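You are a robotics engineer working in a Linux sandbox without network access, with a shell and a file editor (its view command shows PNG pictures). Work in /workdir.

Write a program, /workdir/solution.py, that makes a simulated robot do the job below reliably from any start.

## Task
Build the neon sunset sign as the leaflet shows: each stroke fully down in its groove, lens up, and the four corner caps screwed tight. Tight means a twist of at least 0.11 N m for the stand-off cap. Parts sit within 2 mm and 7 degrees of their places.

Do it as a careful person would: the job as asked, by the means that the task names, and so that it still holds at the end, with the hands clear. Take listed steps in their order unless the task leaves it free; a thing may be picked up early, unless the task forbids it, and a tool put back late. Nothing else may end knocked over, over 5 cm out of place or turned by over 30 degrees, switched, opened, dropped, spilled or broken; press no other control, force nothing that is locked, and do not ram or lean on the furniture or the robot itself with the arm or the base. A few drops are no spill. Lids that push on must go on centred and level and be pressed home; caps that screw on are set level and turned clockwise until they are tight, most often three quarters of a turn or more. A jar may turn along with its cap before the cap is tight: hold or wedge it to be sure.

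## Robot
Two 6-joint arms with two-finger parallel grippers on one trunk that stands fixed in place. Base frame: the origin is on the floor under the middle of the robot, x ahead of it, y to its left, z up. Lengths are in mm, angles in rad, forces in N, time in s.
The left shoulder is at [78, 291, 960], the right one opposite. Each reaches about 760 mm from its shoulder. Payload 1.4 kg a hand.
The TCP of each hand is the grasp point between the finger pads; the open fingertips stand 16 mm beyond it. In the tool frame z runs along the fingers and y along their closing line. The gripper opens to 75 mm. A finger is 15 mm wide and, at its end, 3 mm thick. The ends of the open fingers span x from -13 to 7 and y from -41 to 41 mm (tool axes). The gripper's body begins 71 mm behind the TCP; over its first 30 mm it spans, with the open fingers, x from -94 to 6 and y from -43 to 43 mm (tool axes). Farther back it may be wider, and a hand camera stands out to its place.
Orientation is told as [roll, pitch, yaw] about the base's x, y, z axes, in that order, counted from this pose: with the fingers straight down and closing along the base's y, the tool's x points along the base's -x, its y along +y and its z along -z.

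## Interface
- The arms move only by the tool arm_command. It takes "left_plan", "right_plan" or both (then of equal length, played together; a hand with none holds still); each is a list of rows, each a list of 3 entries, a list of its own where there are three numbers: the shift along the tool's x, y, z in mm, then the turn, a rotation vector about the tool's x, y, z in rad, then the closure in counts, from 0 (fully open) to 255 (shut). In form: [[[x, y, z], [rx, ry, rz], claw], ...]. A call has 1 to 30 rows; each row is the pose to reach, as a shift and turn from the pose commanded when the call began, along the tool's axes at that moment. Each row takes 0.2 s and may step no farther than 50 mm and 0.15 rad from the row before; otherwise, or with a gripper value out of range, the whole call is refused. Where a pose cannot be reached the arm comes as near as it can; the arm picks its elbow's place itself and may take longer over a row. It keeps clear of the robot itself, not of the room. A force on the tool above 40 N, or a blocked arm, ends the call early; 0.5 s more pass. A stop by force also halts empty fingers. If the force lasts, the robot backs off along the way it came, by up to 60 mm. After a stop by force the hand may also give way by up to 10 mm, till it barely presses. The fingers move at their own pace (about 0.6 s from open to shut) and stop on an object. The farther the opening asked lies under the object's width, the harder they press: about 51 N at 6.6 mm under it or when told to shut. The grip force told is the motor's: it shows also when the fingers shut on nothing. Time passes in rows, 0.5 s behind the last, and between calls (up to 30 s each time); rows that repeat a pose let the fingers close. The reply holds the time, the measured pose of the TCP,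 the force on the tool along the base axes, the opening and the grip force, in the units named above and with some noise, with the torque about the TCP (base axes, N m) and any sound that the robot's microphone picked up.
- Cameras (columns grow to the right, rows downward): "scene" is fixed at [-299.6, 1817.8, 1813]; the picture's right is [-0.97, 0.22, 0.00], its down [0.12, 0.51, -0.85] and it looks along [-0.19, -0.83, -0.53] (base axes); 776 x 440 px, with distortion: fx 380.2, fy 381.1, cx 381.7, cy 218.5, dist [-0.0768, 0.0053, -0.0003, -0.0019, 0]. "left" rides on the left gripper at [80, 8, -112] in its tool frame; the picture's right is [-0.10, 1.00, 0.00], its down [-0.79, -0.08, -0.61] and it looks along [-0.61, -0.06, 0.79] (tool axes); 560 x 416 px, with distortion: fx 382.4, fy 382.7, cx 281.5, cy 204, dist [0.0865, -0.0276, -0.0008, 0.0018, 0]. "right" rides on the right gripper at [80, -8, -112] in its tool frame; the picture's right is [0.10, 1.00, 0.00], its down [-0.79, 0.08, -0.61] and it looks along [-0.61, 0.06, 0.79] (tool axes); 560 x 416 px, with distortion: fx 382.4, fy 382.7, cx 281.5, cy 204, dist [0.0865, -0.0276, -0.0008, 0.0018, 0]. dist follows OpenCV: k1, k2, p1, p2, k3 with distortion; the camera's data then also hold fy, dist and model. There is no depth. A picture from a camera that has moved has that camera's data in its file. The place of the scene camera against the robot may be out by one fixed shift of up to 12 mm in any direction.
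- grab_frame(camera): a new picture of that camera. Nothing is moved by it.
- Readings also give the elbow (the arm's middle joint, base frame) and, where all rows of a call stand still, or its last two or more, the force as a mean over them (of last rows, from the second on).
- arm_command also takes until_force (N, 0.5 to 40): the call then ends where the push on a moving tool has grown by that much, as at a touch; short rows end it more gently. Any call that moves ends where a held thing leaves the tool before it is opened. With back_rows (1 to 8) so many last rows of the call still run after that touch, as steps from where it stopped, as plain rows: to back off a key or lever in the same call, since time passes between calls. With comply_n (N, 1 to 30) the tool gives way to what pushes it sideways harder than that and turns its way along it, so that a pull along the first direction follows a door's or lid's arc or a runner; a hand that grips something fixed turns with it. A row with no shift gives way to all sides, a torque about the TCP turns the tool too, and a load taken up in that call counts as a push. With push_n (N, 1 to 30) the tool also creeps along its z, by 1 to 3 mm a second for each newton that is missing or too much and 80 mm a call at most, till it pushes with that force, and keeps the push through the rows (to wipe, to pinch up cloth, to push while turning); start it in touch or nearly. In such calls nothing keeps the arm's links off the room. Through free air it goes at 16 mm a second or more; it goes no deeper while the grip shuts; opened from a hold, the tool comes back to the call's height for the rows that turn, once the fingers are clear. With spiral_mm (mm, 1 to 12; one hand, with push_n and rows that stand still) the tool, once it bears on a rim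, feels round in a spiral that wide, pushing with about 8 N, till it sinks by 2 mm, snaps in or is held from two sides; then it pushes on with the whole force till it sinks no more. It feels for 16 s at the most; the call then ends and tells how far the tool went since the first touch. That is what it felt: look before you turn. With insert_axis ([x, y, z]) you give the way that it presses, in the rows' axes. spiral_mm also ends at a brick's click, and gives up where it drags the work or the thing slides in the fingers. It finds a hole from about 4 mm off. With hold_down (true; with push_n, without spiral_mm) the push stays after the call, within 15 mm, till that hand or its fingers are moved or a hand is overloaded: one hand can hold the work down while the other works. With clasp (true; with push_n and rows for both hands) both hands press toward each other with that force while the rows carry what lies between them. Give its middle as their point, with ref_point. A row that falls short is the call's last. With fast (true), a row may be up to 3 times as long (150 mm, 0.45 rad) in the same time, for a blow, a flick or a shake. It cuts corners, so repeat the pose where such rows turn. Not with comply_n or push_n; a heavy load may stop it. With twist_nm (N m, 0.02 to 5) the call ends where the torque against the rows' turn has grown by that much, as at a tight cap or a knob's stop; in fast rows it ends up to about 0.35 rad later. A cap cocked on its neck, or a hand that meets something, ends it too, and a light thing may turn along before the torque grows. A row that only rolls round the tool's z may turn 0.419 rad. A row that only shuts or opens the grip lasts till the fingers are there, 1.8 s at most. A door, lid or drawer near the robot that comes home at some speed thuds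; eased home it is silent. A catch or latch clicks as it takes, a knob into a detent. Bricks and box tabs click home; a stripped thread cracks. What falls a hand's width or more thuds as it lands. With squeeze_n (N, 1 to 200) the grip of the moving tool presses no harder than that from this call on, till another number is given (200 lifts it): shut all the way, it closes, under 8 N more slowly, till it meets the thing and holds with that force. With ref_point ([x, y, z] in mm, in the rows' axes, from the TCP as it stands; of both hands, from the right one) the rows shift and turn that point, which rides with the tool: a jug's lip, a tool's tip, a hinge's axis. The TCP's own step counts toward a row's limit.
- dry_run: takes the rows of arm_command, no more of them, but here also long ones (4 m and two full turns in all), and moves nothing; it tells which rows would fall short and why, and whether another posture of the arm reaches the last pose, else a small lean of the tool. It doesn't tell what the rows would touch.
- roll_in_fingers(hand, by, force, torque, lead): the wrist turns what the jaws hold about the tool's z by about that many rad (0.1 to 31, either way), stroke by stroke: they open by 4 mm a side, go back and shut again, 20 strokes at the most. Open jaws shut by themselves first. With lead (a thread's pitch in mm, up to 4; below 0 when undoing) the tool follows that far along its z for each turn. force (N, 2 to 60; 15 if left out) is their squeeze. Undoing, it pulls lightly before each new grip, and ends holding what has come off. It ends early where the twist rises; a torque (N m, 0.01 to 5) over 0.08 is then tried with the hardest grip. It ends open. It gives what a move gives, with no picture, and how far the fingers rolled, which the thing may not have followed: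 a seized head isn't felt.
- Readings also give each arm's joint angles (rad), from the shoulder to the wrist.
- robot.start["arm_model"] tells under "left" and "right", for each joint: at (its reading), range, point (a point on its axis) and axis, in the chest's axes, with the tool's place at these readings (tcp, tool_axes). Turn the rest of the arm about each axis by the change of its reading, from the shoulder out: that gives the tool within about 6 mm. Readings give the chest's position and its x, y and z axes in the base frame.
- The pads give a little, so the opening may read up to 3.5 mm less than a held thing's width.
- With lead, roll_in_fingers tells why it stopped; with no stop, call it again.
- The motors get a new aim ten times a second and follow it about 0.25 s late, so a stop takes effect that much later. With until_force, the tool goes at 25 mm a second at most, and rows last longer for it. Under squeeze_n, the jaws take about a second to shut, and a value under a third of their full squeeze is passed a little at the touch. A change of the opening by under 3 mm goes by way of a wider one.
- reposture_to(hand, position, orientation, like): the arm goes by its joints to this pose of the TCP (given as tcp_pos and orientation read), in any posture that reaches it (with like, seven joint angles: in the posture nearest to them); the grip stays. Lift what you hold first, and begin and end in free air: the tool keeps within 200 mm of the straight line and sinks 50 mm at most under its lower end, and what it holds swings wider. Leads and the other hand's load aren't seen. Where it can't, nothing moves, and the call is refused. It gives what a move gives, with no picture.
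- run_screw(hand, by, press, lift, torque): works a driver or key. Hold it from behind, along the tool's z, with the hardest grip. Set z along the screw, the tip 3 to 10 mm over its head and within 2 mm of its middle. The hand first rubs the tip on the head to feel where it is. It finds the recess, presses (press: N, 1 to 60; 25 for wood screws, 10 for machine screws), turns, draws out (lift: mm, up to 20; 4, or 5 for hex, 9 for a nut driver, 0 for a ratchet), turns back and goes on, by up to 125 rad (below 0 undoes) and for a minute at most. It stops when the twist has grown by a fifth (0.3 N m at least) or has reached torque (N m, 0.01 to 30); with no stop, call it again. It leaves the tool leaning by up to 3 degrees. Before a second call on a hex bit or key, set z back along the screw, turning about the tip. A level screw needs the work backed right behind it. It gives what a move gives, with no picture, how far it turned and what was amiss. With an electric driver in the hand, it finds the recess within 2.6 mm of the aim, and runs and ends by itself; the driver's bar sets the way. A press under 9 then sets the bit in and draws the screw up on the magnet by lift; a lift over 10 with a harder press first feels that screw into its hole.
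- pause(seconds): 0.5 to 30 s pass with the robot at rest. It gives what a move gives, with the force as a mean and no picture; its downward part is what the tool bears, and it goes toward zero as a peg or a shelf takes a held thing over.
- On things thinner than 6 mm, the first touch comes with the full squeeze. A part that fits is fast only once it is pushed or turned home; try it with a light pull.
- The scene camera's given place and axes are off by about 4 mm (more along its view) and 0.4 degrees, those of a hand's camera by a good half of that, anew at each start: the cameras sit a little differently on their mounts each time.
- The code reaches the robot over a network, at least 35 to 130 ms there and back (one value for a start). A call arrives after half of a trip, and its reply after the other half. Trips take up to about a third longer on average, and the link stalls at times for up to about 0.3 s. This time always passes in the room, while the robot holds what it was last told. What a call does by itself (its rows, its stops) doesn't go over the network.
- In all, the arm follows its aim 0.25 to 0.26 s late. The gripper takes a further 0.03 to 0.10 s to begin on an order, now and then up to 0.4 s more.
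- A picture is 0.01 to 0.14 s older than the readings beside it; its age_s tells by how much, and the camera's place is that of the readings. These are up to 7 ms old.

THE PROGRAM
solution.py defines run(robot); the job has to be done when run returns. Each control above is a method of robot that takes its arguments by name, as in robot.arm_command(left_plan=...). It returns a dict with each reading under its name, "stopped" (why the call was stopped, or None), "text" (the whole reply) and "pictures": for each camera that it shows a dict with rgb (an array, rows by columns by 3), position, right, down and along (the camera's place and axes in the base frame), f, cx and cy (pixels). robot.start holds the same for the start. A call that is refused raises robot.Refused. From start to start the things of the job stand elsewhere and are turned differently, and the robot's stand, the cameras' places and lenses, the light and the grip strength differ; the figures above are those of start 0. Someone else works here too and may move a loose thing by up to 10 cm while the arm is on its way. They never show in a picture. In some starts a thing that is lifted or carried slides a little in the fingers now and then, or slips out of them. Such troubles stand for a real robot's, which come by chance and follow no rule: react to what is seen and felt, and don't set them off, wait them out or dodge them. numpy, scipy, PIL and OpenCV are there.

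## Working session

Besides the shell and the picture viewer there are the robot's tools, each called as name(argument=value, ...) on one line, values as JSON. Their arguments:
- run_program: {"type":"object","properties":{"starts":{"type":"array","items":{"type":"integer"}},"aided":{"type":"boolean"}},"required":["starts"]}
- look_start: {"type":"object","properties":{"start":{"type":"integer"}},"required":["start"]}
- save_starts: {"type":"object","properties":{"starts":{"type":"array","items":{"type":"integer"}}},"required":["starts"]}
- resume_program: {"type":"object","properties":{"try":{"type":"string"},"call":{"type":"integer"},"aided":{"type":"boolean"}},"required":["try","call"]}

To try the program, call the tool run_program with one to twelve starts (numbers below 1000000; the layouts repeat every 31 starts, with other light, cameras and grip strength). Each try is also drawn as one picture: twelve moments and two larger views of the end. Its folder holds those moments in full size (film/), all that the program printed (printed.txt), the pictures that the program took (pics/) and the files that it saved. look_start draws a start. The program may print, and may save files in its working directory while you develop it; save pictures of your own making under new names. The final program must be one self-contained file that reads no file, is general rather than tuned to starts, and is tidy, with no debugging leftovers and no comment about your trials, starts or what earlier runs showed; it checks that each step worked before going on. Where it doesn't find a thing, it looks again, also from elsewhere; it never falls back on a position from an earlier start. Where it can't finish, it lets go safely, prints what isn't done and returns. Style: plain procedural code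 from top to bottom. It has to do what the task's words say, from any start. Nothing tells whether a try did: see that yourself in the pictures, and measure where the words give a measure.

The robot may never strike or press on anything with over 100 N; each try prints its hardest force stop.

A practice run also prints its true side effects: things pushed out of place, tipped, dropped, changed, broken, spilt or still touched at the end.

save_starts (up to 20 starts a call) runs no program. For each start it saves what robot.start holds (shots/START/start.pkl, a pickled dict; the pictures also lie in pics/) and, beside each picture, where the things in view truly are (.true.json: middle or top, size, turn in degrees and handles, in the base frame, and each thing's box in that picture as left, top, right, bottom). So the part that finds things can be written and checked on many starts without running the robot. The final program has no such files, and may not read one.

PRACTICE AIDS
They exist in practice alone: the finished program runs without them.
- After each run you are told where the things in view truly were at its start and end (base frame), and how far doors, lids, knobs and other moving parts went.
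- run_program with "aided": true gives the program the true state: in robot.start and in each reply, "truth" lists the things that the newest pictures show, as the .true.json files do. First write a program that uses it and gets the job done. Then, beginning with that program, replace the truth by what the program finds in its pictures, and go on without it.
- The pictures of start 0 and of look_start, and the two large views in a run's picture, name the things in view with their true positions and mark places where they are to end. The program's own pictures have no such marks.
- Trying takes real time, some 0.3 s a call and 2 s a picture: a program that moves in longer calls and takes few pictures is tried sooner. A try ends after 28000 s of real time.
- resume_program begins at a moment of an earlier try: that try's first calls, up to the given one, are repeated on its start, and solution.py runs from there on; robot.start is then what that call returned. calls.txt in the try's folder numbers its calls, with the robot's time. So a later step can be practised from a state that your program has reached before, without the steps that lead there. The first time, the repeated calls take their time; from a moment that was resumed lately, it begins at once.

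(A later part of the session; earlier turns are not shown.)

View /tmp/a.png

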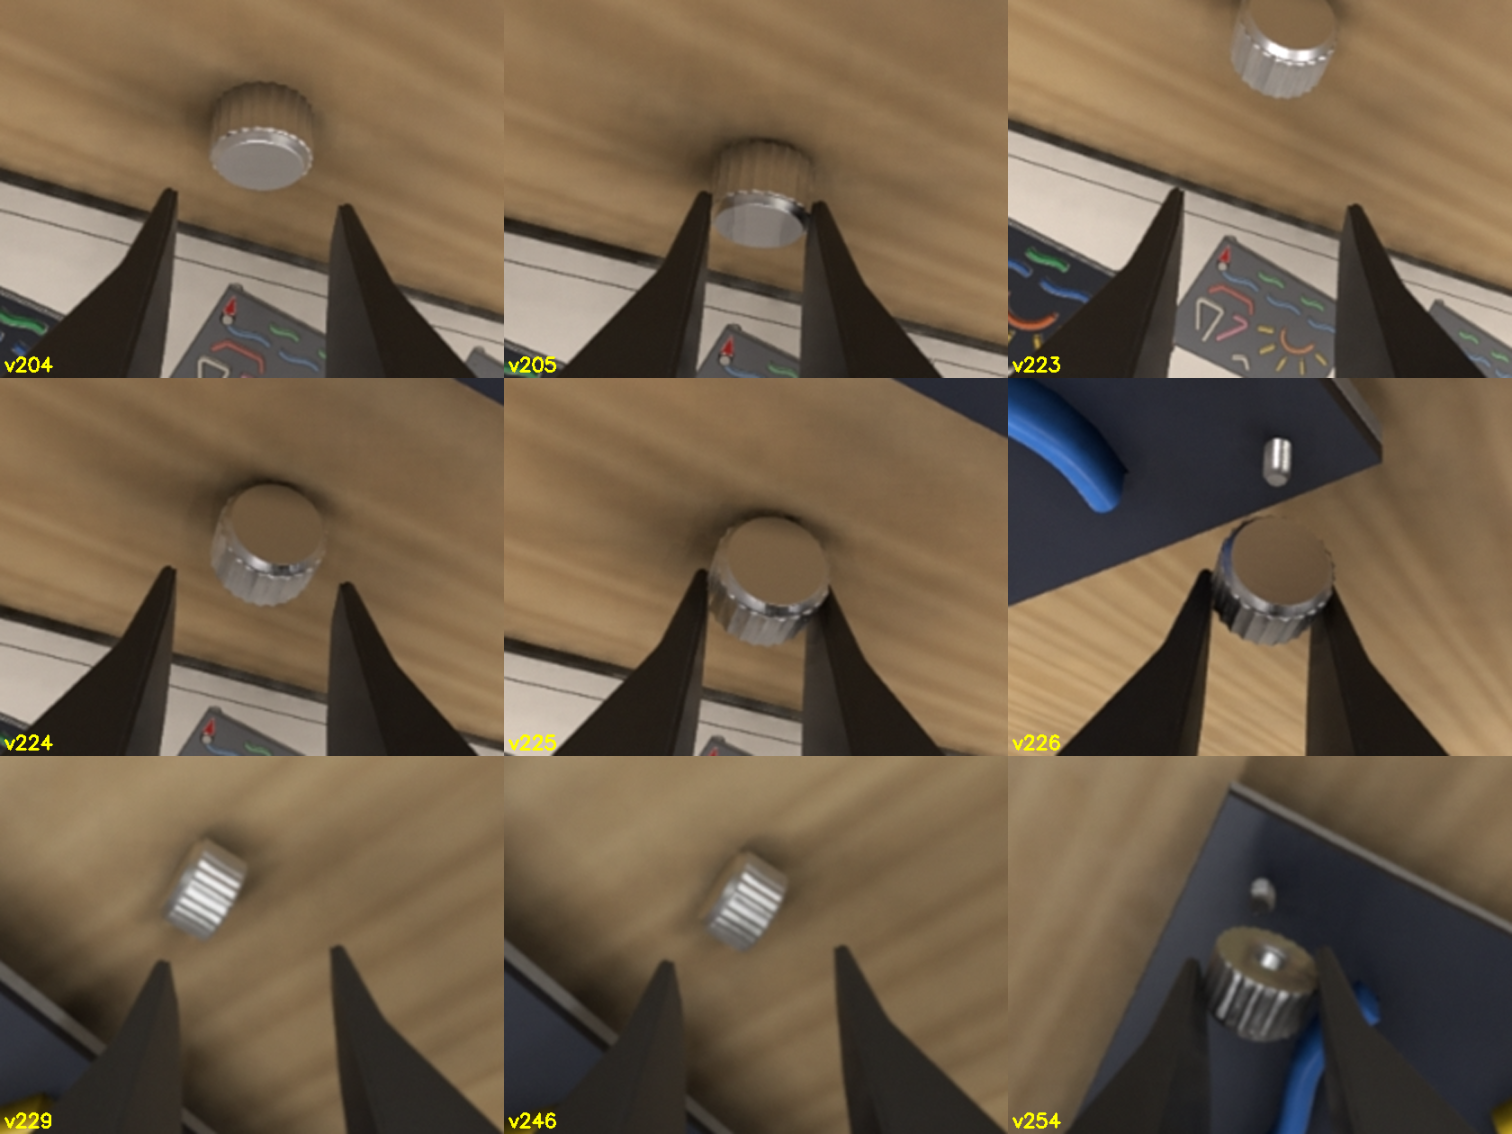

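```bash
cd /workdir/runs; for d in 0*; do f=$d/log.txt; [ -f $f ] || continue; n=$(grep -c "closed" $f); [ $n -gt 0 ] && echo -n "$d:$n "; done; echo; grep -H -B3 "DROPPED" 0*/log.txt | grep "DROPPED\|STOPPED" | cut -c1-170; grep -H "SLID\|SLIPPED" 0*/log.txt | cut -c1-100; sed -n 66,80p 025_start42/log.txt | cut -c1-160
```

```text
011_start24:9 011_start25:1 011_start3:9 013_start0:9 013_start24:8 013_start25:8 013_start3:9 014_start0:7 014_start24:7 014_start25:4 014_start9:3 015_start0:12 015_start24:11 015_start25:1 015_start9:2 016_start0:24 016_start2:30 016_start4:24 016_start5:26 016_start6:31 016_start7:26 017_start0:3 017_start2:6 017_start4:3 018_start12:7 018_start17:19 018_start23:8 018_start28:19 019_start11:29 019_start15:20 019_start19:21 019_start5:21 020_start17:33 020_start19:31 020_start23:26 020_start8:35 025_start33:22 025_start36:25 025_start42:29 025_start43:36 025_start44:31 025_start45:26 025_start46:30 025_start47:35 025_start49:25 025_start50:36 025_start57:33 025_start59:30 
018_start17/log.txt-[277 c176 v57] STOPPED stopped in row 7 (left hand): the held thing left the tool; the commanded pose is now the measured one
018_start17/log.txt:[277 c176 v57] DROPPED hull [402.92, 134.44, 755.0] 0.0
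025_start42/log.txt:[202 c129 v50] DROPPED cap [435.36, 472.72, 755.0] 0.0
025_start43/log.txt-[763 c480 v138] STOPPED stopped in row 7 (right hand): the held thing left the tool; the commanded pose is now the measured one
025_start43/log.txt:[763 c480 v138] DROPPED jib [545.67, -274.55, 755.0] 0.1
025_start44/log.txt-[1499 c824 v205] STOPPED stopped in row 7 (right hand): the held thing left the tool; the commanded pose is now the measured one
025_start44/log.txt:[1499 c824 v205] DROPPED cap [510.11, 27.23, 755.0] 0.1
025_start45/log.txt:[631 c368 v103] DROPPED long wave [299.42, 97.51, 755.0] 0.1
025_start47/log.txt-[1036 c609 v168] STOPPED stopped in row 19 (right hand): the held thing left the tool; the commanded pose is now the measured one
025_start47/log.txt:[1036 c609 v168] DROPPED short wave [407.66, -260.05, 755.0] 0.0
014_start0/log.txt:[235 c198 v62] SLIDE 0 [2.7, 1.0, 3.9, 0.1, -0.0, -0.1]
014_start0/log.txt:[236 c199 v62] SLIDE 1 [2.7, 0.9, 3.8, 0.1, -0.0, -0.1]
014_start0/log.txt:[237 c200 v62] SLIDE 2 [1.8, 0.4, 3.5, 0.0, -0.1, -0.0]
014_start0/log.txt:[238 c201 v62] SLIDE 3 [-0.1, 0.1, 3.4, 0.1, -0.0, -0.0]
014_start0/log.txt:[239 c202 v62] SLIDE 4 [-1.4, -0.1, 3.0, 0.2, 0.0, -0.0]
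014_start0/log.txt:[240 c203 v62] SLIDE 5 [-1.6, -0.2, 3.2, 0.2, -0.1, -0.1]
014_start0/log.txt:[241 c204 v62] SLIDE 6 [-1.7, -0.3, 3.3, 0.0, -0.1, -0.2]
014_start0/log.txt:[242 c205 v62] SLIDE 7 [-1.6, -0.3, 3.3, 0.0, -0.2, -0.3]
014_start0/log.txt:[243 c206 v62] SLIDE 8 [-1.7, -0.5, 3.2, 0.0, -0.3, -0.4]
014_start0/log.txt:[243 c207 v63] SLID ('neon ray', [545.0, 80.0, 778.0], 31.0, 1, [770.0, 786.0])
014_start0/log.txt:[249 c213 v64] SLIDE 0 [-3.7, -3.2, 4.1, -0.2, 0.3, -0.1]
014_start0/log.txt:[250 c214 v64] SLIDE 1 [-3.5, -2.0, 4.7, -0.0, 0.4, -0.0]
014_start0/log.txt:[251 c215 v64] SLIDE 2 [-2.9, -1.2, 4.7, -0.0, 0.4, -0.0]
014_start0/log.txt:[252 c216 v64] SLIDE 3 [-2.4, -0.9, 4.7, 0.1, 0.4, -0.1]
014_start0/log.txt:[253 c217 v64] SLIDE 4 [-1.8, -0.3, 4.7, 0.1, 0.4, 0.0]
014_start0/log.txt:[254 c218 v64] SLIDE 5 [-1.7, -0.5, 4.2, 0.1, 0.3, 0.0]
014_start0/log.txt:[255 c219 v64] SLIDE 6 [-0.6, 1.8, 4.1, 0.2, 0.4, -0.1]
014_start0/log.txt:[256 c220 v64] SLIDE 7 [0.0, 2.7, 4.6, 0.3, 0.4, 0.0]
014_start0/log.txt:[257 c221 v64] SLIDE 8 [1.0, 3.3, 4.8, 0.3, 0.4, -0.0]
014_start0/log.txt:[257 c222 v65] SLID ('neon ray', [546.0, 78.0, 779.0], 31.0, 0, [772.0, 787.0])
014_start0/log.txt:[262 c228 v66] SLIDE 0 [-3.6, 1.7, 4.6, 0.7, 0.2, -0.0]
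014_start0/log.txt:[263 c229 v66] SLIDE 1 [-4.4, 1.2, 4.5, 0.7, 0.3, 0.1]
014_start0/log.txt:[264 c230 v66] SLIDE 2 [-2.5, 2.3, 3.7, 0.8, 0.3, -0.2]
014_start0/log.txt:[265 c231 v66] SLIDE 3 [-3.0, 1.6, 4.2, 1.0, 0.5, -0.1]
014_start0/log.txt:[266 c232 v66] SLIDE 4 [-2.3, 2.2, 4.2, 1.1, 0.5, -0.1]
014_start0/log.txt:[267 c233 v66] SLIDE 5 [-2.2, 2.0, 4.0, 1.1, 0.5, -0.1]
014_start0/log.txt:[268 c234 v66] SLIDE 6 [-2.1, 2.2, 4.3, 1.3, 0.7, -0.1]
014_start0/log.txt:[269 c235 v66] SLIDE 7 [-2.8, 1.7, 3.8, 1.5, 0.8, 0.0]
014_start0/log.txt:[270 c236 v66] SLIDE 8 [-1.6, 2.3, 3.9, 1.4, 0.8, -0.0]
014_start0/log.txt:[270 c237 v67] SLID ('neon ray', [548.0, 80.0, 779.0], 31.0, 2, [771.0, 786.0])
014_start0/log.txt:[276 c243 v68] SLIDE 0 [1.0, 4.2, 3.8, 0.5, 0.1, 0.0]
014_start0/log.txt:[277 c244 v68] SLIDE 1 [0.0, 3.4, 3.8, 0.6, 0.2, 0.1]
014_start0/log.txt:[278 c245 v68] SLIDE 2 [-0.4, 3.1, 3.8, 0.8, 0.3, 0.2]
014_start0/log.txt:[279 c246 v68] SLIDE 3 [-0.3, 3.2, 3.7, 0.8, 0.3, 0.2]
014_start0/log.txt:[280 c247 v68] SLIDE 4 [-0.6, 3.0, 3.8, 0.9, 0.4, 0.2]
014_start0/log.txt:[281 c248 v68] SLIDE 5 [-0.9, 2.8, 3.4, 1.3, 0.5, 0.0]
014_start0/log.txt:[282 c249 v68] SLIDE 6 [-1.0, 2.8, 4.0, 1.3, 0.6, 0.0]
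014_start0/log.txt:[283 c250 v68] SLIDE 7 [-0.8, 2.7, 3.4, 1.3, 0.6, -0.0]
014_start0/log.txt:[284 c251 v68] SLIDE 8 [-0.9, 2.6, 3.9, 1.3, 0.6, 0.0]
014_start0/log.txt:[284 c252 v69] SLID ('neon ray', [547.0, 77.0, 779.0], 31.0, 2, [771.0, 787.0])
014_start0/log.txt:[428 c389 v103] SLIDE 0 [1.6, 3.5, 5.5, 0.2, -0.2, -0.0]
014_start0/log.txt:[429 c390 v103] SLIDE 1 [1.4, 3.2, 5.6, 0.2, -0.3, 0.0]
014_start0/log.txt:[430 c391 v103] SLIDE 2 [1.3, 3.1, 5.6, 0.4, -0.3, -0.1]
014_start0/log.txt:[431 c392 v103] SLIDE 3 [1.6, 2.5, 5.9, 0.6, -0.5, -0.0]
014_start0/log.txt:[432 c393 v103] SLIDE 4 [1.6, 2.3, 6.2, 0.8, -0.6, -0.0]
014_start0/log.txt:[433 c394 v103] SLIDE 5 [1.5, 2.1, 6.5, 1.1, -0.8, -0.0]
014_start0/log.txt:[434 c395 v103] SLIDE 6 [1.7, 2.0, 6.1, 1.0, -0.8, -0.1]
014_start0/log.txt:[435 c396 v103] SLIDE 7 [1.7, 2.0, 6.2, 1.1, -0.9, -0.1]
014_start0/log.txt:[436 c397 v103] SLIDE 8 [1.6, 1.9, 6.5, 1.3, -1.0, -0.1]
014_start0/log.txt:[436 c398 v104] SLID ('neon mainsail', [533.0, -150.0, 780.0], -94.0, 3, [770.0, 
014_start0/log.txt:[441 c404 v105] SLIDE 0 [-0.1, -4.0, 4.6, -0.6, 0.3, 0.1]
014_start0/log.txt:[442 c405 v105] SLIDE 1 [-0.4, -3.7, 4.8, -0.6, 0.2, 0.1]
014_start0/log.txt:[443 c406 v105] SLIDE 2 [-0.3, -2.7, 5.0, -0.7, 0.3, 0.1]
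014_start0/log.txt:[444 c407 v105] SLIDE 3 [-0.9, -1.2, 4.2, -0.8, 0.4, 0.1]
014_start0/log.txt:[445 c408 v105] SLIDE 4 [0.4, -1.3, 4.8, -0.7, 0.2, 0.1]
014_start0/log.txt:[446 c409 v105] SLIDE 5 [0.8, 2.6, 6.1, -0.4, -0.0, 0.2]
014_start0/log.txt:[447 c410 v105] SLIDE 6 [1.3, 1.7, 4.0, -0.5, 0.3, 0.1]
014_start0/log.txt:[448 c411 v105] SLIDE 7 [1.2, 1.8, 4.4, -0.7, 0.4, 0.0]
014_start0/log.txt:[449 c412 v105] SLIDE 8 [0.6, 1.3, 4.1, -0.9, 0.5, 0.2]
014_start0/log.txt:[449 c413 v106] SLID ('neon mainsail', [530.0, -151.0, 778.0], -94.0, 0, [770.0, 
014_start0/log.txt:[455 c419 v107] SLIDE 0 [0.5, 0.4, 4.1, 0.0, -0.2, 0.1]
014_start0/log.txt:[456 c420 v107] SLIDE 1 [0.8, 0.2, 4.4, 0.0, -0.2, 0.1]
014_start0/log.txt:[457 c421 v107] SLIDE 2 [0.5, 0.5, 4.3, 0.0, -0.2, 0.1]
014_start0/log.txt:[458 c422 v107] SLIDE 3 [-0.0, 0.9, 4.2, 0.0, -0.3, 0.3]
014_start0/log.txt:[459 c423 v107] SLIDE 4 [-0.3, 1.2, 4.1, 0.0, -0.3, 0.3]
014_start0/log.txt:[460 c424 v107] SLIDE 5 [-1.0, 1.9, 4.6, 0.2, -0.6, 0.2]
014_start0/log.txt:[461 c425 v107] SLIDE 6 [-1.4, 1.7, 2.6, 0.4, -0.6, 0.1]
014_start0/log.txt:[462 c426 v107] SLIDE 7 [-1.6, 1.7, 2.4, 0.4, -0.6, 0.1]
014_start0/log.txt:[463 c427 v107] SLIDE 8 [-2.2, 2.0, 1.0, 0.6, -0.5, -0.2]
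014_start0/log.txt:[463 c428 v108] SLID ('neon mainsail', [530.0, -149.0, 775.0], -94.0, 2, [766.0, 
014_start0/log.txt:[469 c434 v109] SLIDE 0 [0.6, 0.7, 4.6, -0.5, 0.1, 0.4]
014_start0/log.txt:[470 c435 v109] SLIDE 1 [0.5, 1.4, 4.7, -0.2, -0.0, 0.3]
014_start0/log.txt:[471 c436 v109] SLIDE 2 [0.6, 0.5, 3.4, -0.2, -0.2, 0.3]
014_start0/log.txt:[472 c437 v109] SLIDE 3 [-1.6, 1.9, 3.0, 0.0, -0.2, 0.5]
014_start0/log.txt:[473 c438 v109] SLIDE 4 [0.3, 0.5, 3.2, 0.2, -0.3, 0.2]
014_start0/log.txt:[474 c439 v109] SLIDE 5 [-1.2, 1.5, 4.1, 0.5, -0.4, 0.2]
014_start0/log.txt:[475 c440 v109] SLIDE 6 [0.0, -0.1, 3.1, 0.5, -0.4, 0.2]
014_start0/log.txt:[476 c441 v109] SLIDE 7 [-0.0, -0.3, 3.3, 0.7, -0.5, 0.1]
014_start0/log.txt:[477 c442 v109] SLIDE 8 [-0.0, -0.4, 3.6, 0.9, -0.7, 0.2]
014_start0/log.txt:[477 c443 v110] SLID ('neon mainsail', [530.0, -149.0, 777.0], -94.0, 3, [768.0, 
014_start24/log.txt:[237 c197 v62] SLIDE 0 [0.9, 0.3, 4.0, 0.1, 0.4, -0.1]
014_start24/log.txt:[238 c198 v62] SLIDE 1 [0.7, 0.1, 4.0, 0.1, 0.1, -0.1]
014_start24/log.txt:[239 c199 v62] SLIDE 2 [0.5, -0.2, 4.0, 0.0, 0.1, -0.2]
014_start24/log.txt:[240 c200 v62] SLIDE 3 [-0.0, -0.4, 2.4, 0.0, 0.1, -0.2]
014_start24/log.txt:[241 c201 v62] SLIDE 4 [-0.1, -0.5, 2.2, 0.1, 0.1, -0.1]
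014_start24/log.txt:[242 c202 v62] SLIDE 5 [-0.7, -1.0, 2.4, 0.1, -0.2, -0.0]
014_start24/log.txt:[243 c203 v62] SLIDE 6 [-0.8, -1.0, 2.4, 0.1, -0.4, -0.0]
014_start24/log.txt:[244 c204 v62] SLIDE 7 [-0.9, -1.2, 2.3, 0.1, -0.4, -0.0]
014_start24/log.txt:[245 c205 v62] SLIDE 8 [-0.9, -1.2, 2.6, 0.1, -0.7, -0.0]
014_start24/log.txt:[245 c206 v63] SLID ('neon ray', [518.0, -2.0, 776.0], 35.0, 1, [768.0, 784.0])
014_start24/log.txt:[251 c212 v64] SLIDE 0 [-6.7, -5.6, 5.0, -0.0, 0.8, -0.4]
014_start24/log.txt:[252 c213 v64] SLIDE 1 [-7.0, -4.6, 4.6, -0.0, 0.9, -0.3]
014_start24/log.txt:[253 c214 v64] SLIDE 2 [-5.4, -4.6, 4.8, -0.1, 0.7, -0.3]
014_start24/log.txt:[254 c215 v64] SLIDE 3 [-5.1, -4.3, 4.7, -0.1, 0.7, -0.3]
014_start24/log.txt:[254 c216 v64] SLIDE 4 [-4.2, -4.1, 4.6, -0.1, 0.7, -0.3]
014_start24/log.txt:[255 c217 v64] SLIDE 5 [-2.3, -3.8, 4.8, -0.1, 0.7, -0.3]
014_start24/log.txt:[256 c218 v64] SLIDE 6 [-0.3, -3.1, 5.4, -0.1, 0.4, -0.2]
014_start24/log.txt:[257 c219 v64] SLIDE 7 [-0.5, -3.7, 4.5, -0.2, 0.6, -0.2]
014_start24/log.txt:[258 c220 v64] SLIDE 8 [0.5, -2.5, 5.1, -0.3, 0.5, -0.2]
014_start24/log.txt:[258 c221 v65] SLID ('neon ray', [522.0, -6.0, 779.0], 35.0, 0, [771.0, 786.0])
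014_start24/log.txt:[264 c227 v66] SLIDE 0 [-1.1, -0.6, 5.1, -0.2, -0.3, -0.1]
014_start24/log.txt:[265 c228 v66] SLIDE 1 [-1.1, 0.7, 4.9, -0.2, -0.1, -0.1]
014_start24/log.txt:[266 c229 v66] SLIDE 2 [-0.8, 0.8, 4.5, -0.2, 0.1, -0.1]
014_start24/log.txt:[267 c230 v66] SLIDE 3 [0.8, 1.0, 4.7, -0.2, 0.0, -0.1]
014_start24/log.txt:[268 c231 v66] SLIDE 4 [1.0, 0.9, 5.0, -0.2, -0.1, -0.1]
014_start24/log.txt:[269 c232 v66] SLIDE 5 [1.4, 1.1, 5.0, -0.2, -0.1, -0.1]
014_start24/log.txt:[270 c233 v66] SLIDE 6 [3.7, 1.4, 4.8, -0.2, -0.1, 0.0]
014_start24/log.txt:[271 c234 v66] SLIDE 7 [5.2, 2.0, 4.6, -0.2, -0.2, -0.1]
014_start24/log.txt:[272 c235 v66] SLIDE 8 [6.6, 2.2, 4.5, -0.1, -0.2, 0.0]
014_start24/log.txt:[272 c236 v67] SLID ('neon ray', [524.0, 1.0, 778.0], 35.0, 1, [771.0, 786.0])
014_start24/log.txt:[276 c241 v68] SLIDE 0 [1.6, 0.8, 4.3, -0.0, -0.2, -0.3]
014_start24/log.txt:[277 c242 v68] SLIDE 1 [1.5, 2.1, 4.6, -0.0, -0.3, -0.0]
014_start24/log.txt:[278 c243 v68] SLIDE 2 [1.5, 0.9, 4.6, -0.0, -0.5, -0.2]
014_start24/log.txt:[279 c244 v68] SLIDE 3 [1.3, 0.7, 4.4, -0.0, -0.5, -0.2]
014_start24/log.txt:[280 c245 v68] SLIDE 4 [1.2, 0.4, 4.4, 0.1, -0.5, -0.2]
014_start24/log.txt:[281 c246 v68] SLIDE 5 [1.4, 0.2, 4.5, 0.1, -0.7, -0.2]
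014_start24/log.txt:[282 c247 v68] SLIDE 6 [1.3, 0.0, 4.4, 0.1, -0.7, -0.2]
014_start24/log.txt:[283 c248 v68] SLIDE 7 [1.3, -0.0, 4.4, 0.1, -0.7, -0.2]
014_start24/log.txt:[284 c249 v68] SLIDE 8 [1.0, -0.1, 4.4, 0.3, -0.9, -0.1]
014_start24/log.txt:[284 c250 v69] SLID ('neon ray', [520.0, -1.0, 778.0], 35.0, 2, [770.0, 786.0])
014_start24/log.txt:[433 c393 v103] SLIDE 0 [0.7, 3.1, 4.7, 0.3, 0.2, 0.2]
014_start24/log.txt:[434 c394 v103] SLIDE 1 [0.8, 3.1, 4.4, 0.4, 0.4, 0.2]
014_start24/log.txt:[435 c395 v103] SLIDE 2 [0.9, 3.0, 4.7, 0.7, 0.4, 0.1]
014_start24/log.txt:[436 c396 v103] SLIDE 3 [0.7, 3.0, 4.8, 0.9, 0.4, 0.1]
014_start24/log.txt:[437 c397 v103] SLIDE 4 [0.6, 2.9, 5.0, 1.0, 0.4, 0.2]
014_start24/log.txt:[438 c398 v103] SLIDE 5 [-0.3, 2.9, 5.0, 1.1, 0.5, 0.2]
014_start24/log.txt:[439 c399 v103] SLIDE 6 [-1.6, 2.4, 5.1, 1.2, 0.5, 0.3]
014_start24/log.txt:[440 c400 v103] SLIDE 7 [-0.7, 2.6, 4.9, 1.2, 0.5, 0.2]
014_start24/log.txt:[440 c401 v103] SLIDE 8 [-0.5, 2.7, 5.2, 1.6, 0.6, 0.2]
014_start24/log.txt:[440 c402 v104] SLID ('neon jib', [520.0, -168.0, 780.0], -91.0, 2, [771.0, 788.
014_start24/log.txt:[446 c408 v105] SLIDE 0 [-0.9, -4.1, 4.2, -0.2, -0.0, -0.5]
014_start24/log.txt:[447 c409 v105] SLIDE 1 [-0.6, -3.9, 4.1, -0.4, -0.2, -0.5]
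014_start24/log.txt:[448 c410 v105] SLIDE 2 [-0.2, -3.6, 4.2, -0.4, -0.2, -0.5]
014_start24/log.txt:[449 c411 v105] SLIDE 3 [0.1, -2.8, 4.1, -0.4, -0.2, -0.5]
014_start24/log.txt:[450 c412 v105] SLIDE 4 [0.2, -2.6, 3.9, -0.8, -0.4, -0.6]
014_start24/log.txt:[451 c413 v105] SLIDE 5 [0.4, -1.3, 4.1, -0.7, -0.3, -0.6]
014_start24/log.txt:[452 c414 v105] SLIDE 6 [0.5, -1.2, 4.2, -0.7, -0.3, -0.6]
014_start24/log.txt:[453 c415 v105] SLIDE 7 [0.8, -1.0, 4.1, -0.9, -0.3, -0.6]
014_start24/log.txt:[454 c416 v105] SLIDE 8 [1.1, -0.0, 3.5, -0.9, -0.3, -0.5]
014_start24/log.txt:[454 c417 v106] SLID ('neon jib', [517.0, -168.0, 778.0], -92.0, 1, [770.0, 786.
014_start24/log.txt:[460 c423 v107] SLIDE 0 [2.2, 0.6, 4.8, 0.2, -0.1, 0.2]
014_start24/log.txt:[461 c424 v107] SLIDE 1 [1.2, 0.4, 5.0, 0.3, -0.0, 0.3]
014_start24/log.txt:[462 c425 v107] SLIDE 2 [1.3, 0.4, 4.9, 0.2, -0.1, 0.3]
014_start24/log.txt:[463 c426 v107] SLIDE 3 [1.0, 0.3, 4.9, 0.2, -0.1, 0.3]
014_start24/log.txt:[464 c427 v107] SLIDE 4 [0.8, 0.2, 4.9, 0.2, -0.1, 0.3]
014_start24/log.txt:[465 c428 v107] SLIDE 5 [-0.8, -0.4, 4.6, 0.2, -0.1, 0.3]
014_start24/log.txt:[466 c429 v107] SLIDE 6 [-2.4, -0.3, 4.8, 0.4, -0.1, 0.4]
014_start24/log.txt:[467 c430 v107] SLIDE 7 [-2.5, -0.5, 4.6, 0.2, -0.1, 0.3]
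014_start24/log.txt:[468 c431 v107] SLIDE 8 [-2.5, -0.5, 4.7, 0.2, -0.1, 0.3]
014_start24/log.txt:[468 c432 v108] SLID ('neon jib', [517.0, -168.0, 779.0], -91.0, 1, [771.0, 787.
014_start24/log.txt:[473 c438 v109] SLIDE 0 [3.2, 2.7, 4.2, 0.3, 0.1, -0.2]
014_start24/log.txt:[474 c439 v109] SLIDE 1 [1.9, 2.8, 4.8, 0.4, 0.2, -0.1]
014_start24/log.txt:[475 c440 v109] SLIDE 2 [2.4, 2.7, 4.5, 0.5, 0.1, -0.1]
014_start24/log.txt:[476 c441 v109] SLIDE 3 [1.8, 2.4, 4.5, 0.5, 0.1, -0.1]
014_start24/log.txt:[477 c442 v109] SLIDE 4 [1.1, 2.2, 4.6, 0.7, 0.2, -0.1]
014_start24/log.txt:[478 c443 v109] SLIDE 5 [0.9, 2.2, 4.8, 0.9, 0.2, -0.1]
014_start24/log.txt:[479 c444 v109] SLIDE 6 [0.8, 2.0, 4.7, 0.9, 0.2, -0.1]
014_start24/log.txt:[480 c445 v109] SLIDE 7 [0.8, 2.1, 5.3, 1.0, 0.2, -0.0]
014_start24/log.txt:[481 c446 v109] SLIDE 8 [0.6, 1.9, 4.9, 1.1, 0.0, -0.0]
014_start24/log.txt:[481 c447 v110] SLID ('neon jib', [519.0, -171.0, 779.0], -92.0, 1, [771.0, 788.
019_start15/log.txt:[492 c322 v110] SLID
019_start19/log.txt:[469 c293 v93] SLID
019_start5/log.txt:[383 c244 v86] SLID
019_start5/log.txt:[487 c316 v107] SLID
020_start17/log.txt:[787 c486 v144] SLID
020_start19/log.txt:[1211 c718 v193] SLID
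025_start43/log.txt:[448 c288 v88] SLID
025_start44/log.txt:[323 c192 v62] SLID
025_start44/log.txt:[382 c227 v71] SLID
025_start45/log.txt:[473 c277 v82] SLID
025_start50/log.txt:[942 c595 v171] SLID
025_start57/log.txt:[361 c234 v74]   shown 0.18 0.73 SLIPPED
025_start57/log.txt:[655 c419 v138]   shown 0.61 1.0 SLIPPED
025_start59/log.txt:[418 c250 v80] SLID
025_start59/log.txt:[950 c554 v159]   shown 0.57 0.93 SLIPPED
[191 c121 v47] AWAY cap [428.02, 86.03] [436.0, 472.0]
[194 c123 v48]   refit cap [-0.85, -0.75, 0.27] -0.0 39 0.98 0.26
[194 c123 v48]   settle [-2.17, -0.9, -28.42] [0.69, 0.33, 0.06]
[196 c124 v48]   settle [0.69, 1.25, 0.99] [-0.23, -0.1, 0.16]
[196 c125 v49]   refit cap [-0.95, -1.7, 0.62] -0.0 35 0.88 0.51
[196 c125 v49]   settle [-0.26, -0.46, -13.39] [-0.2, -0.13, 0.16]
[197 c126 v49]   settle [-0.11, -0.1, -0.45] [-0.16, -0.08, 0.17]
[198 c127 v49] closed 21.8 55.2 level 740.89 miss [-0.02, -0.58, 0.46]
[198 c128 v50]   grip ([0.1, 0.2, 0.0], 0.66, 0.72) ([0.1, 0.2, 0.0], 0.66, 0.65)
[198 c128 v50]   shown 0.65 None 
[202 c129 v50] DROPPED cap [435.36, 472.72, 755.0] 0.0
[204 c131 v50] SEARCH cap [435.36, 472.72, 755.0]
[206 c133 v51]   take_in cap [('cap', [412.0, 326.0, 740.0], 0.78), ('cap', [431.0, 473.0, 740.0], 0.76), ('cap', [482.0, 359.0, 740.0], 0.79), ('mainsail', [61
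[206 c133 v51] AWAY cap [308.77, 18.1] [532.0, -248.0]
[213 c136 v52]   refit cap [-1.63, 2.12, -0.39] 0.0 39 0.98 0.32
```

```bash
cd /workdir/dev; python ins.py '025_start45' | cut -c1-330 | tail -5; awk '/STUD 2/,/STUD 3/' ../runs/025_start45/log.txt | grep -v "shown\|TEXT\|settle\|offset" | cut -c1-170 | head -50; grep "ARRANGE" ../runs/025_start45/log.txt
```

```text
 892 15 gull: P W(143,1,p9,r14,c1.35) t-3.7 NOT_DOWN@v152 W(143,1,p9,r14,c2.55) t-4.5 F-6.7 off0.35 off0.34 off0.26 off0.42 off0.19 off0.39 off0.66 off0.56 off0.36 off0.72 off0.56 off0.65 off0.83 off0.27 off0.43 off0.45 off0.65 AWAY@v160 PULL@v164 PULL@v166 PULL@v168
1034 STUD 2: P t8.8 F4.1 h3.6 TURNING@v175 STOP(None)@v176 h0.9 TURNING@v182 h-0.1
1284 STUD 3: P t9.3 t7.0 F4.6 h3.0 h3.7 TURNING@v198 h1.8
1481 STUD 0: P t3.7 F3.0 h2.9 TURNING@v208 h-0.0
1628 STUD 1: P t8.9 F3.8 h4.0 TURNING@v218 h-1.2 off0.54 off0.48 off0.36 off0.28 off0.43 off1.14 off0.78 off1.57 off0.52 off0.73 off1.12 off0.48 off0.64 off0.33 off0.39 off0.57 off0.51 end 1794
[1034 c599 v170] STUD 2
[1034 c599 v170] PLAN cap ('left', 1.7, [315.0, 544.0, 740.0], 'tilt', 8, 'skew', 0, '')
[1038 c601 v171]   refit cap [-1.25, -1.08, -0.35] 0.0 36 0.9 0.32
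[1040 c603 v172]   refit cap [0.24, -0.27, 0.08] 0.0 29 0.72 0.63
[1043 c605 v172] closed 21.5 54.9 level 739.72 miss [0.43, 1.24, 0.73]
[1043 c606 v173]   grip ([-0.2, 0.1, -0.0], 0.77, 0.61) ([-0.2, 0.1, 0.0], 0.75, 0.57)
[1046 c608 v174]   grip ([-0.1, 0.1, -0.0], 0.87, 0.6) ([0.1, 0.2, 0.1], 0.9, 0.38)
[1046 c608 v174]   board [1.88, -0.79, -0.65] [0.05, 0.07, -0.2] 50 1.0
[1046 c608 v174]   stud 2 [-0.15, -0.54, -0.0] 0.7
[1048 c609 v174]   C near [0.0, 0.0] [-3.1, 1.27, 9.9]
[1049 c610 v174]   C tap [-3.22, 0.35, 8.83]
[1053 c611 v174]   C rub [0.0, 0.0] [-2.18, 0.25, 4.22]
[1054 c612 v174]   C final [-1.87, 0.04, 4.12]
[1059 c616 v175]   board [0.11, -0.34, 0.61] [0.0, 0.06, 0.15] 50 1.0
[1059 c616 v175]   cap height True (np.float64(3.6), np.float64(0.57)) ('neon ray', [473.0, 364.0, 774.0], -155.0, 0, [766.0, 781.0])
[1059 c616 v175] TURNING 2 left [0.0, 144.0]
[1064 c618 v176]   board [-0.2, 1.82, -0.13] [0.01, -0.12, 0.13] 80 0.55
[1074 c621 v176] TURN True 143.71 0.0 [-4.47, 0.45, 1.05] 21.5 32.0
[1088 c627 v176] TURN True 143.33 143.71 [-1.9, 0.49, -2.4] 21.9 31.4
[1097 c632 v176] TURN False 0.0 287.04 [-0.0, 3.21, -7.52] 0.2 0.7
[1098 c633 v176] STOPPED None
[1103 c638 v177]   board [0.62, -1.33, -0.5] [0.03, -0.1, -0.29] 88 0.58
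[1113 c641 v177] TURN True 143.5 298.5 [-3.09, 1.93, 2.7] 21.8 31.7
[1116 c644 v178]   board [-5.18, -4.63, 0.34] [-0.03, 0.04, 1.04] 21 0.25
[1116 c644 v178]   cap ('neon ray', [474.0, 363.0, 774.0], -155.0, 0, [766.0, 781.0]) [([413.0, 265.0], -102.0)]
[1121 c647 v178] TURN False 0.0 442.0 [-0.73, 2.58, -8.06] 0.1 42.5
[1126 c651 v179]   board [-0.04, -0.98, -0.83] [0.05, -0.11, -0.08] 87 0.59
[1134 c654 v179] TURN True 143.5 453.46 [-5.49, 0.69, -1.48] 21.7 31.7
[1142 c659 v179] TURN False 0.0 596.96 [-0.22, 3.01, -7.65] 0.2 42.8
[1146 c663 v180]   board [0.23, -0.52, -0.66] [0.05, -0.09, -0.07] 88 0.58
[1156 c666 v180] TURN True 143.2 608.42 [-4.24, 0.73, 0.73] 22.1 32.2
[1162 c669 v180] TURN False 0.0 751.63 [-5.85, 0.23, -8.46] 0.1 0.2
[1166 c673 v181]   board [0.2, 0.02, -0.49] [0.03, -0.1, -0.08] 88 0.58
[1168 c675 v182]   board [-0.51, -0.54, 0.46] [-0.01, -0.04, 0.17] 122 0.72
[1168 c675 v182]   cap height True (np.float64(0.9), np.float64(0.65)) ('neon ray', [474.0, 363.0, 774.0], -155.0, 0, [766.0, 781.0])
[1168 c675 v182] TURNING 2 left [0.0, 148.97]
[1170 c677 v183]   board [1.65, 0.41, -0.3] [-0.1, -0.03, -0.12] 55 0.69
[1179 c680 v183] TURN True 148.34 0.0 [1.52, -0.6, 2.06] 21.7 32.5
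[1194 c686 v183] TURN True 148.88 148.34 [-0.53, 1.29, -0.05] 21.6 32.1
[1211 c692 v183] TURN True 148.78 297.22 [-0.89, 0.44, -2.45] 21.9 31.2
[1215 c695 v184]   cap ('neon ray', [475.0, 363.0, 774.0], -156.0, 0, [766.0, 781.0]) [([414.0, 265.0], -102.0)]
[1217 c696 v184] TURN False 0.0 445.99 [-0.71, -0.43, -6.81] 0.0 0.4
[1221 c700 v185]   board [1.15, 0.19, 0.16] [-0.1, -0.01, 0.0] 56 0.69
[1231 c704 v185] TURN True 148.03 457.45 [7.72, 2.87, 7.14] 21.5 31.0
[1240 c709 v185] TURN False 0.0 605.49 [-2.97, -0.8, -6.01] 0.2 1.1
[1244 c713 v186]   board [0.7, -1.95, -0.28] [-0.1, 0.01, -0.31] 57 0.72
[1252 c716 v186] TURN True 148.34 616.95 [7.72, 1.67, 6.98] 21.9 31.0
[1261 c721 v186] TURN False 0.0 765.28 [-1.71, 0.16, -6.1] 0.1 0.0
[1266 c725 v187]   board [0.79, 1.07, 0.21] [-0.11, -0.0, 0.04] 58 0.69
[1272 c728 v187] STOPPED stopped in row 8 (left hand): the torque grew by the amount asked; the commanded pose is now the measured one
[123 c76 v34] ARRANGE [357.18, 96.94] -89.3 [357.18, 96.94] -89.3
[954 c554 v160] ARRANGE [360.03, 95.8] -89.47 [405.03, 275.8] -97.47
```

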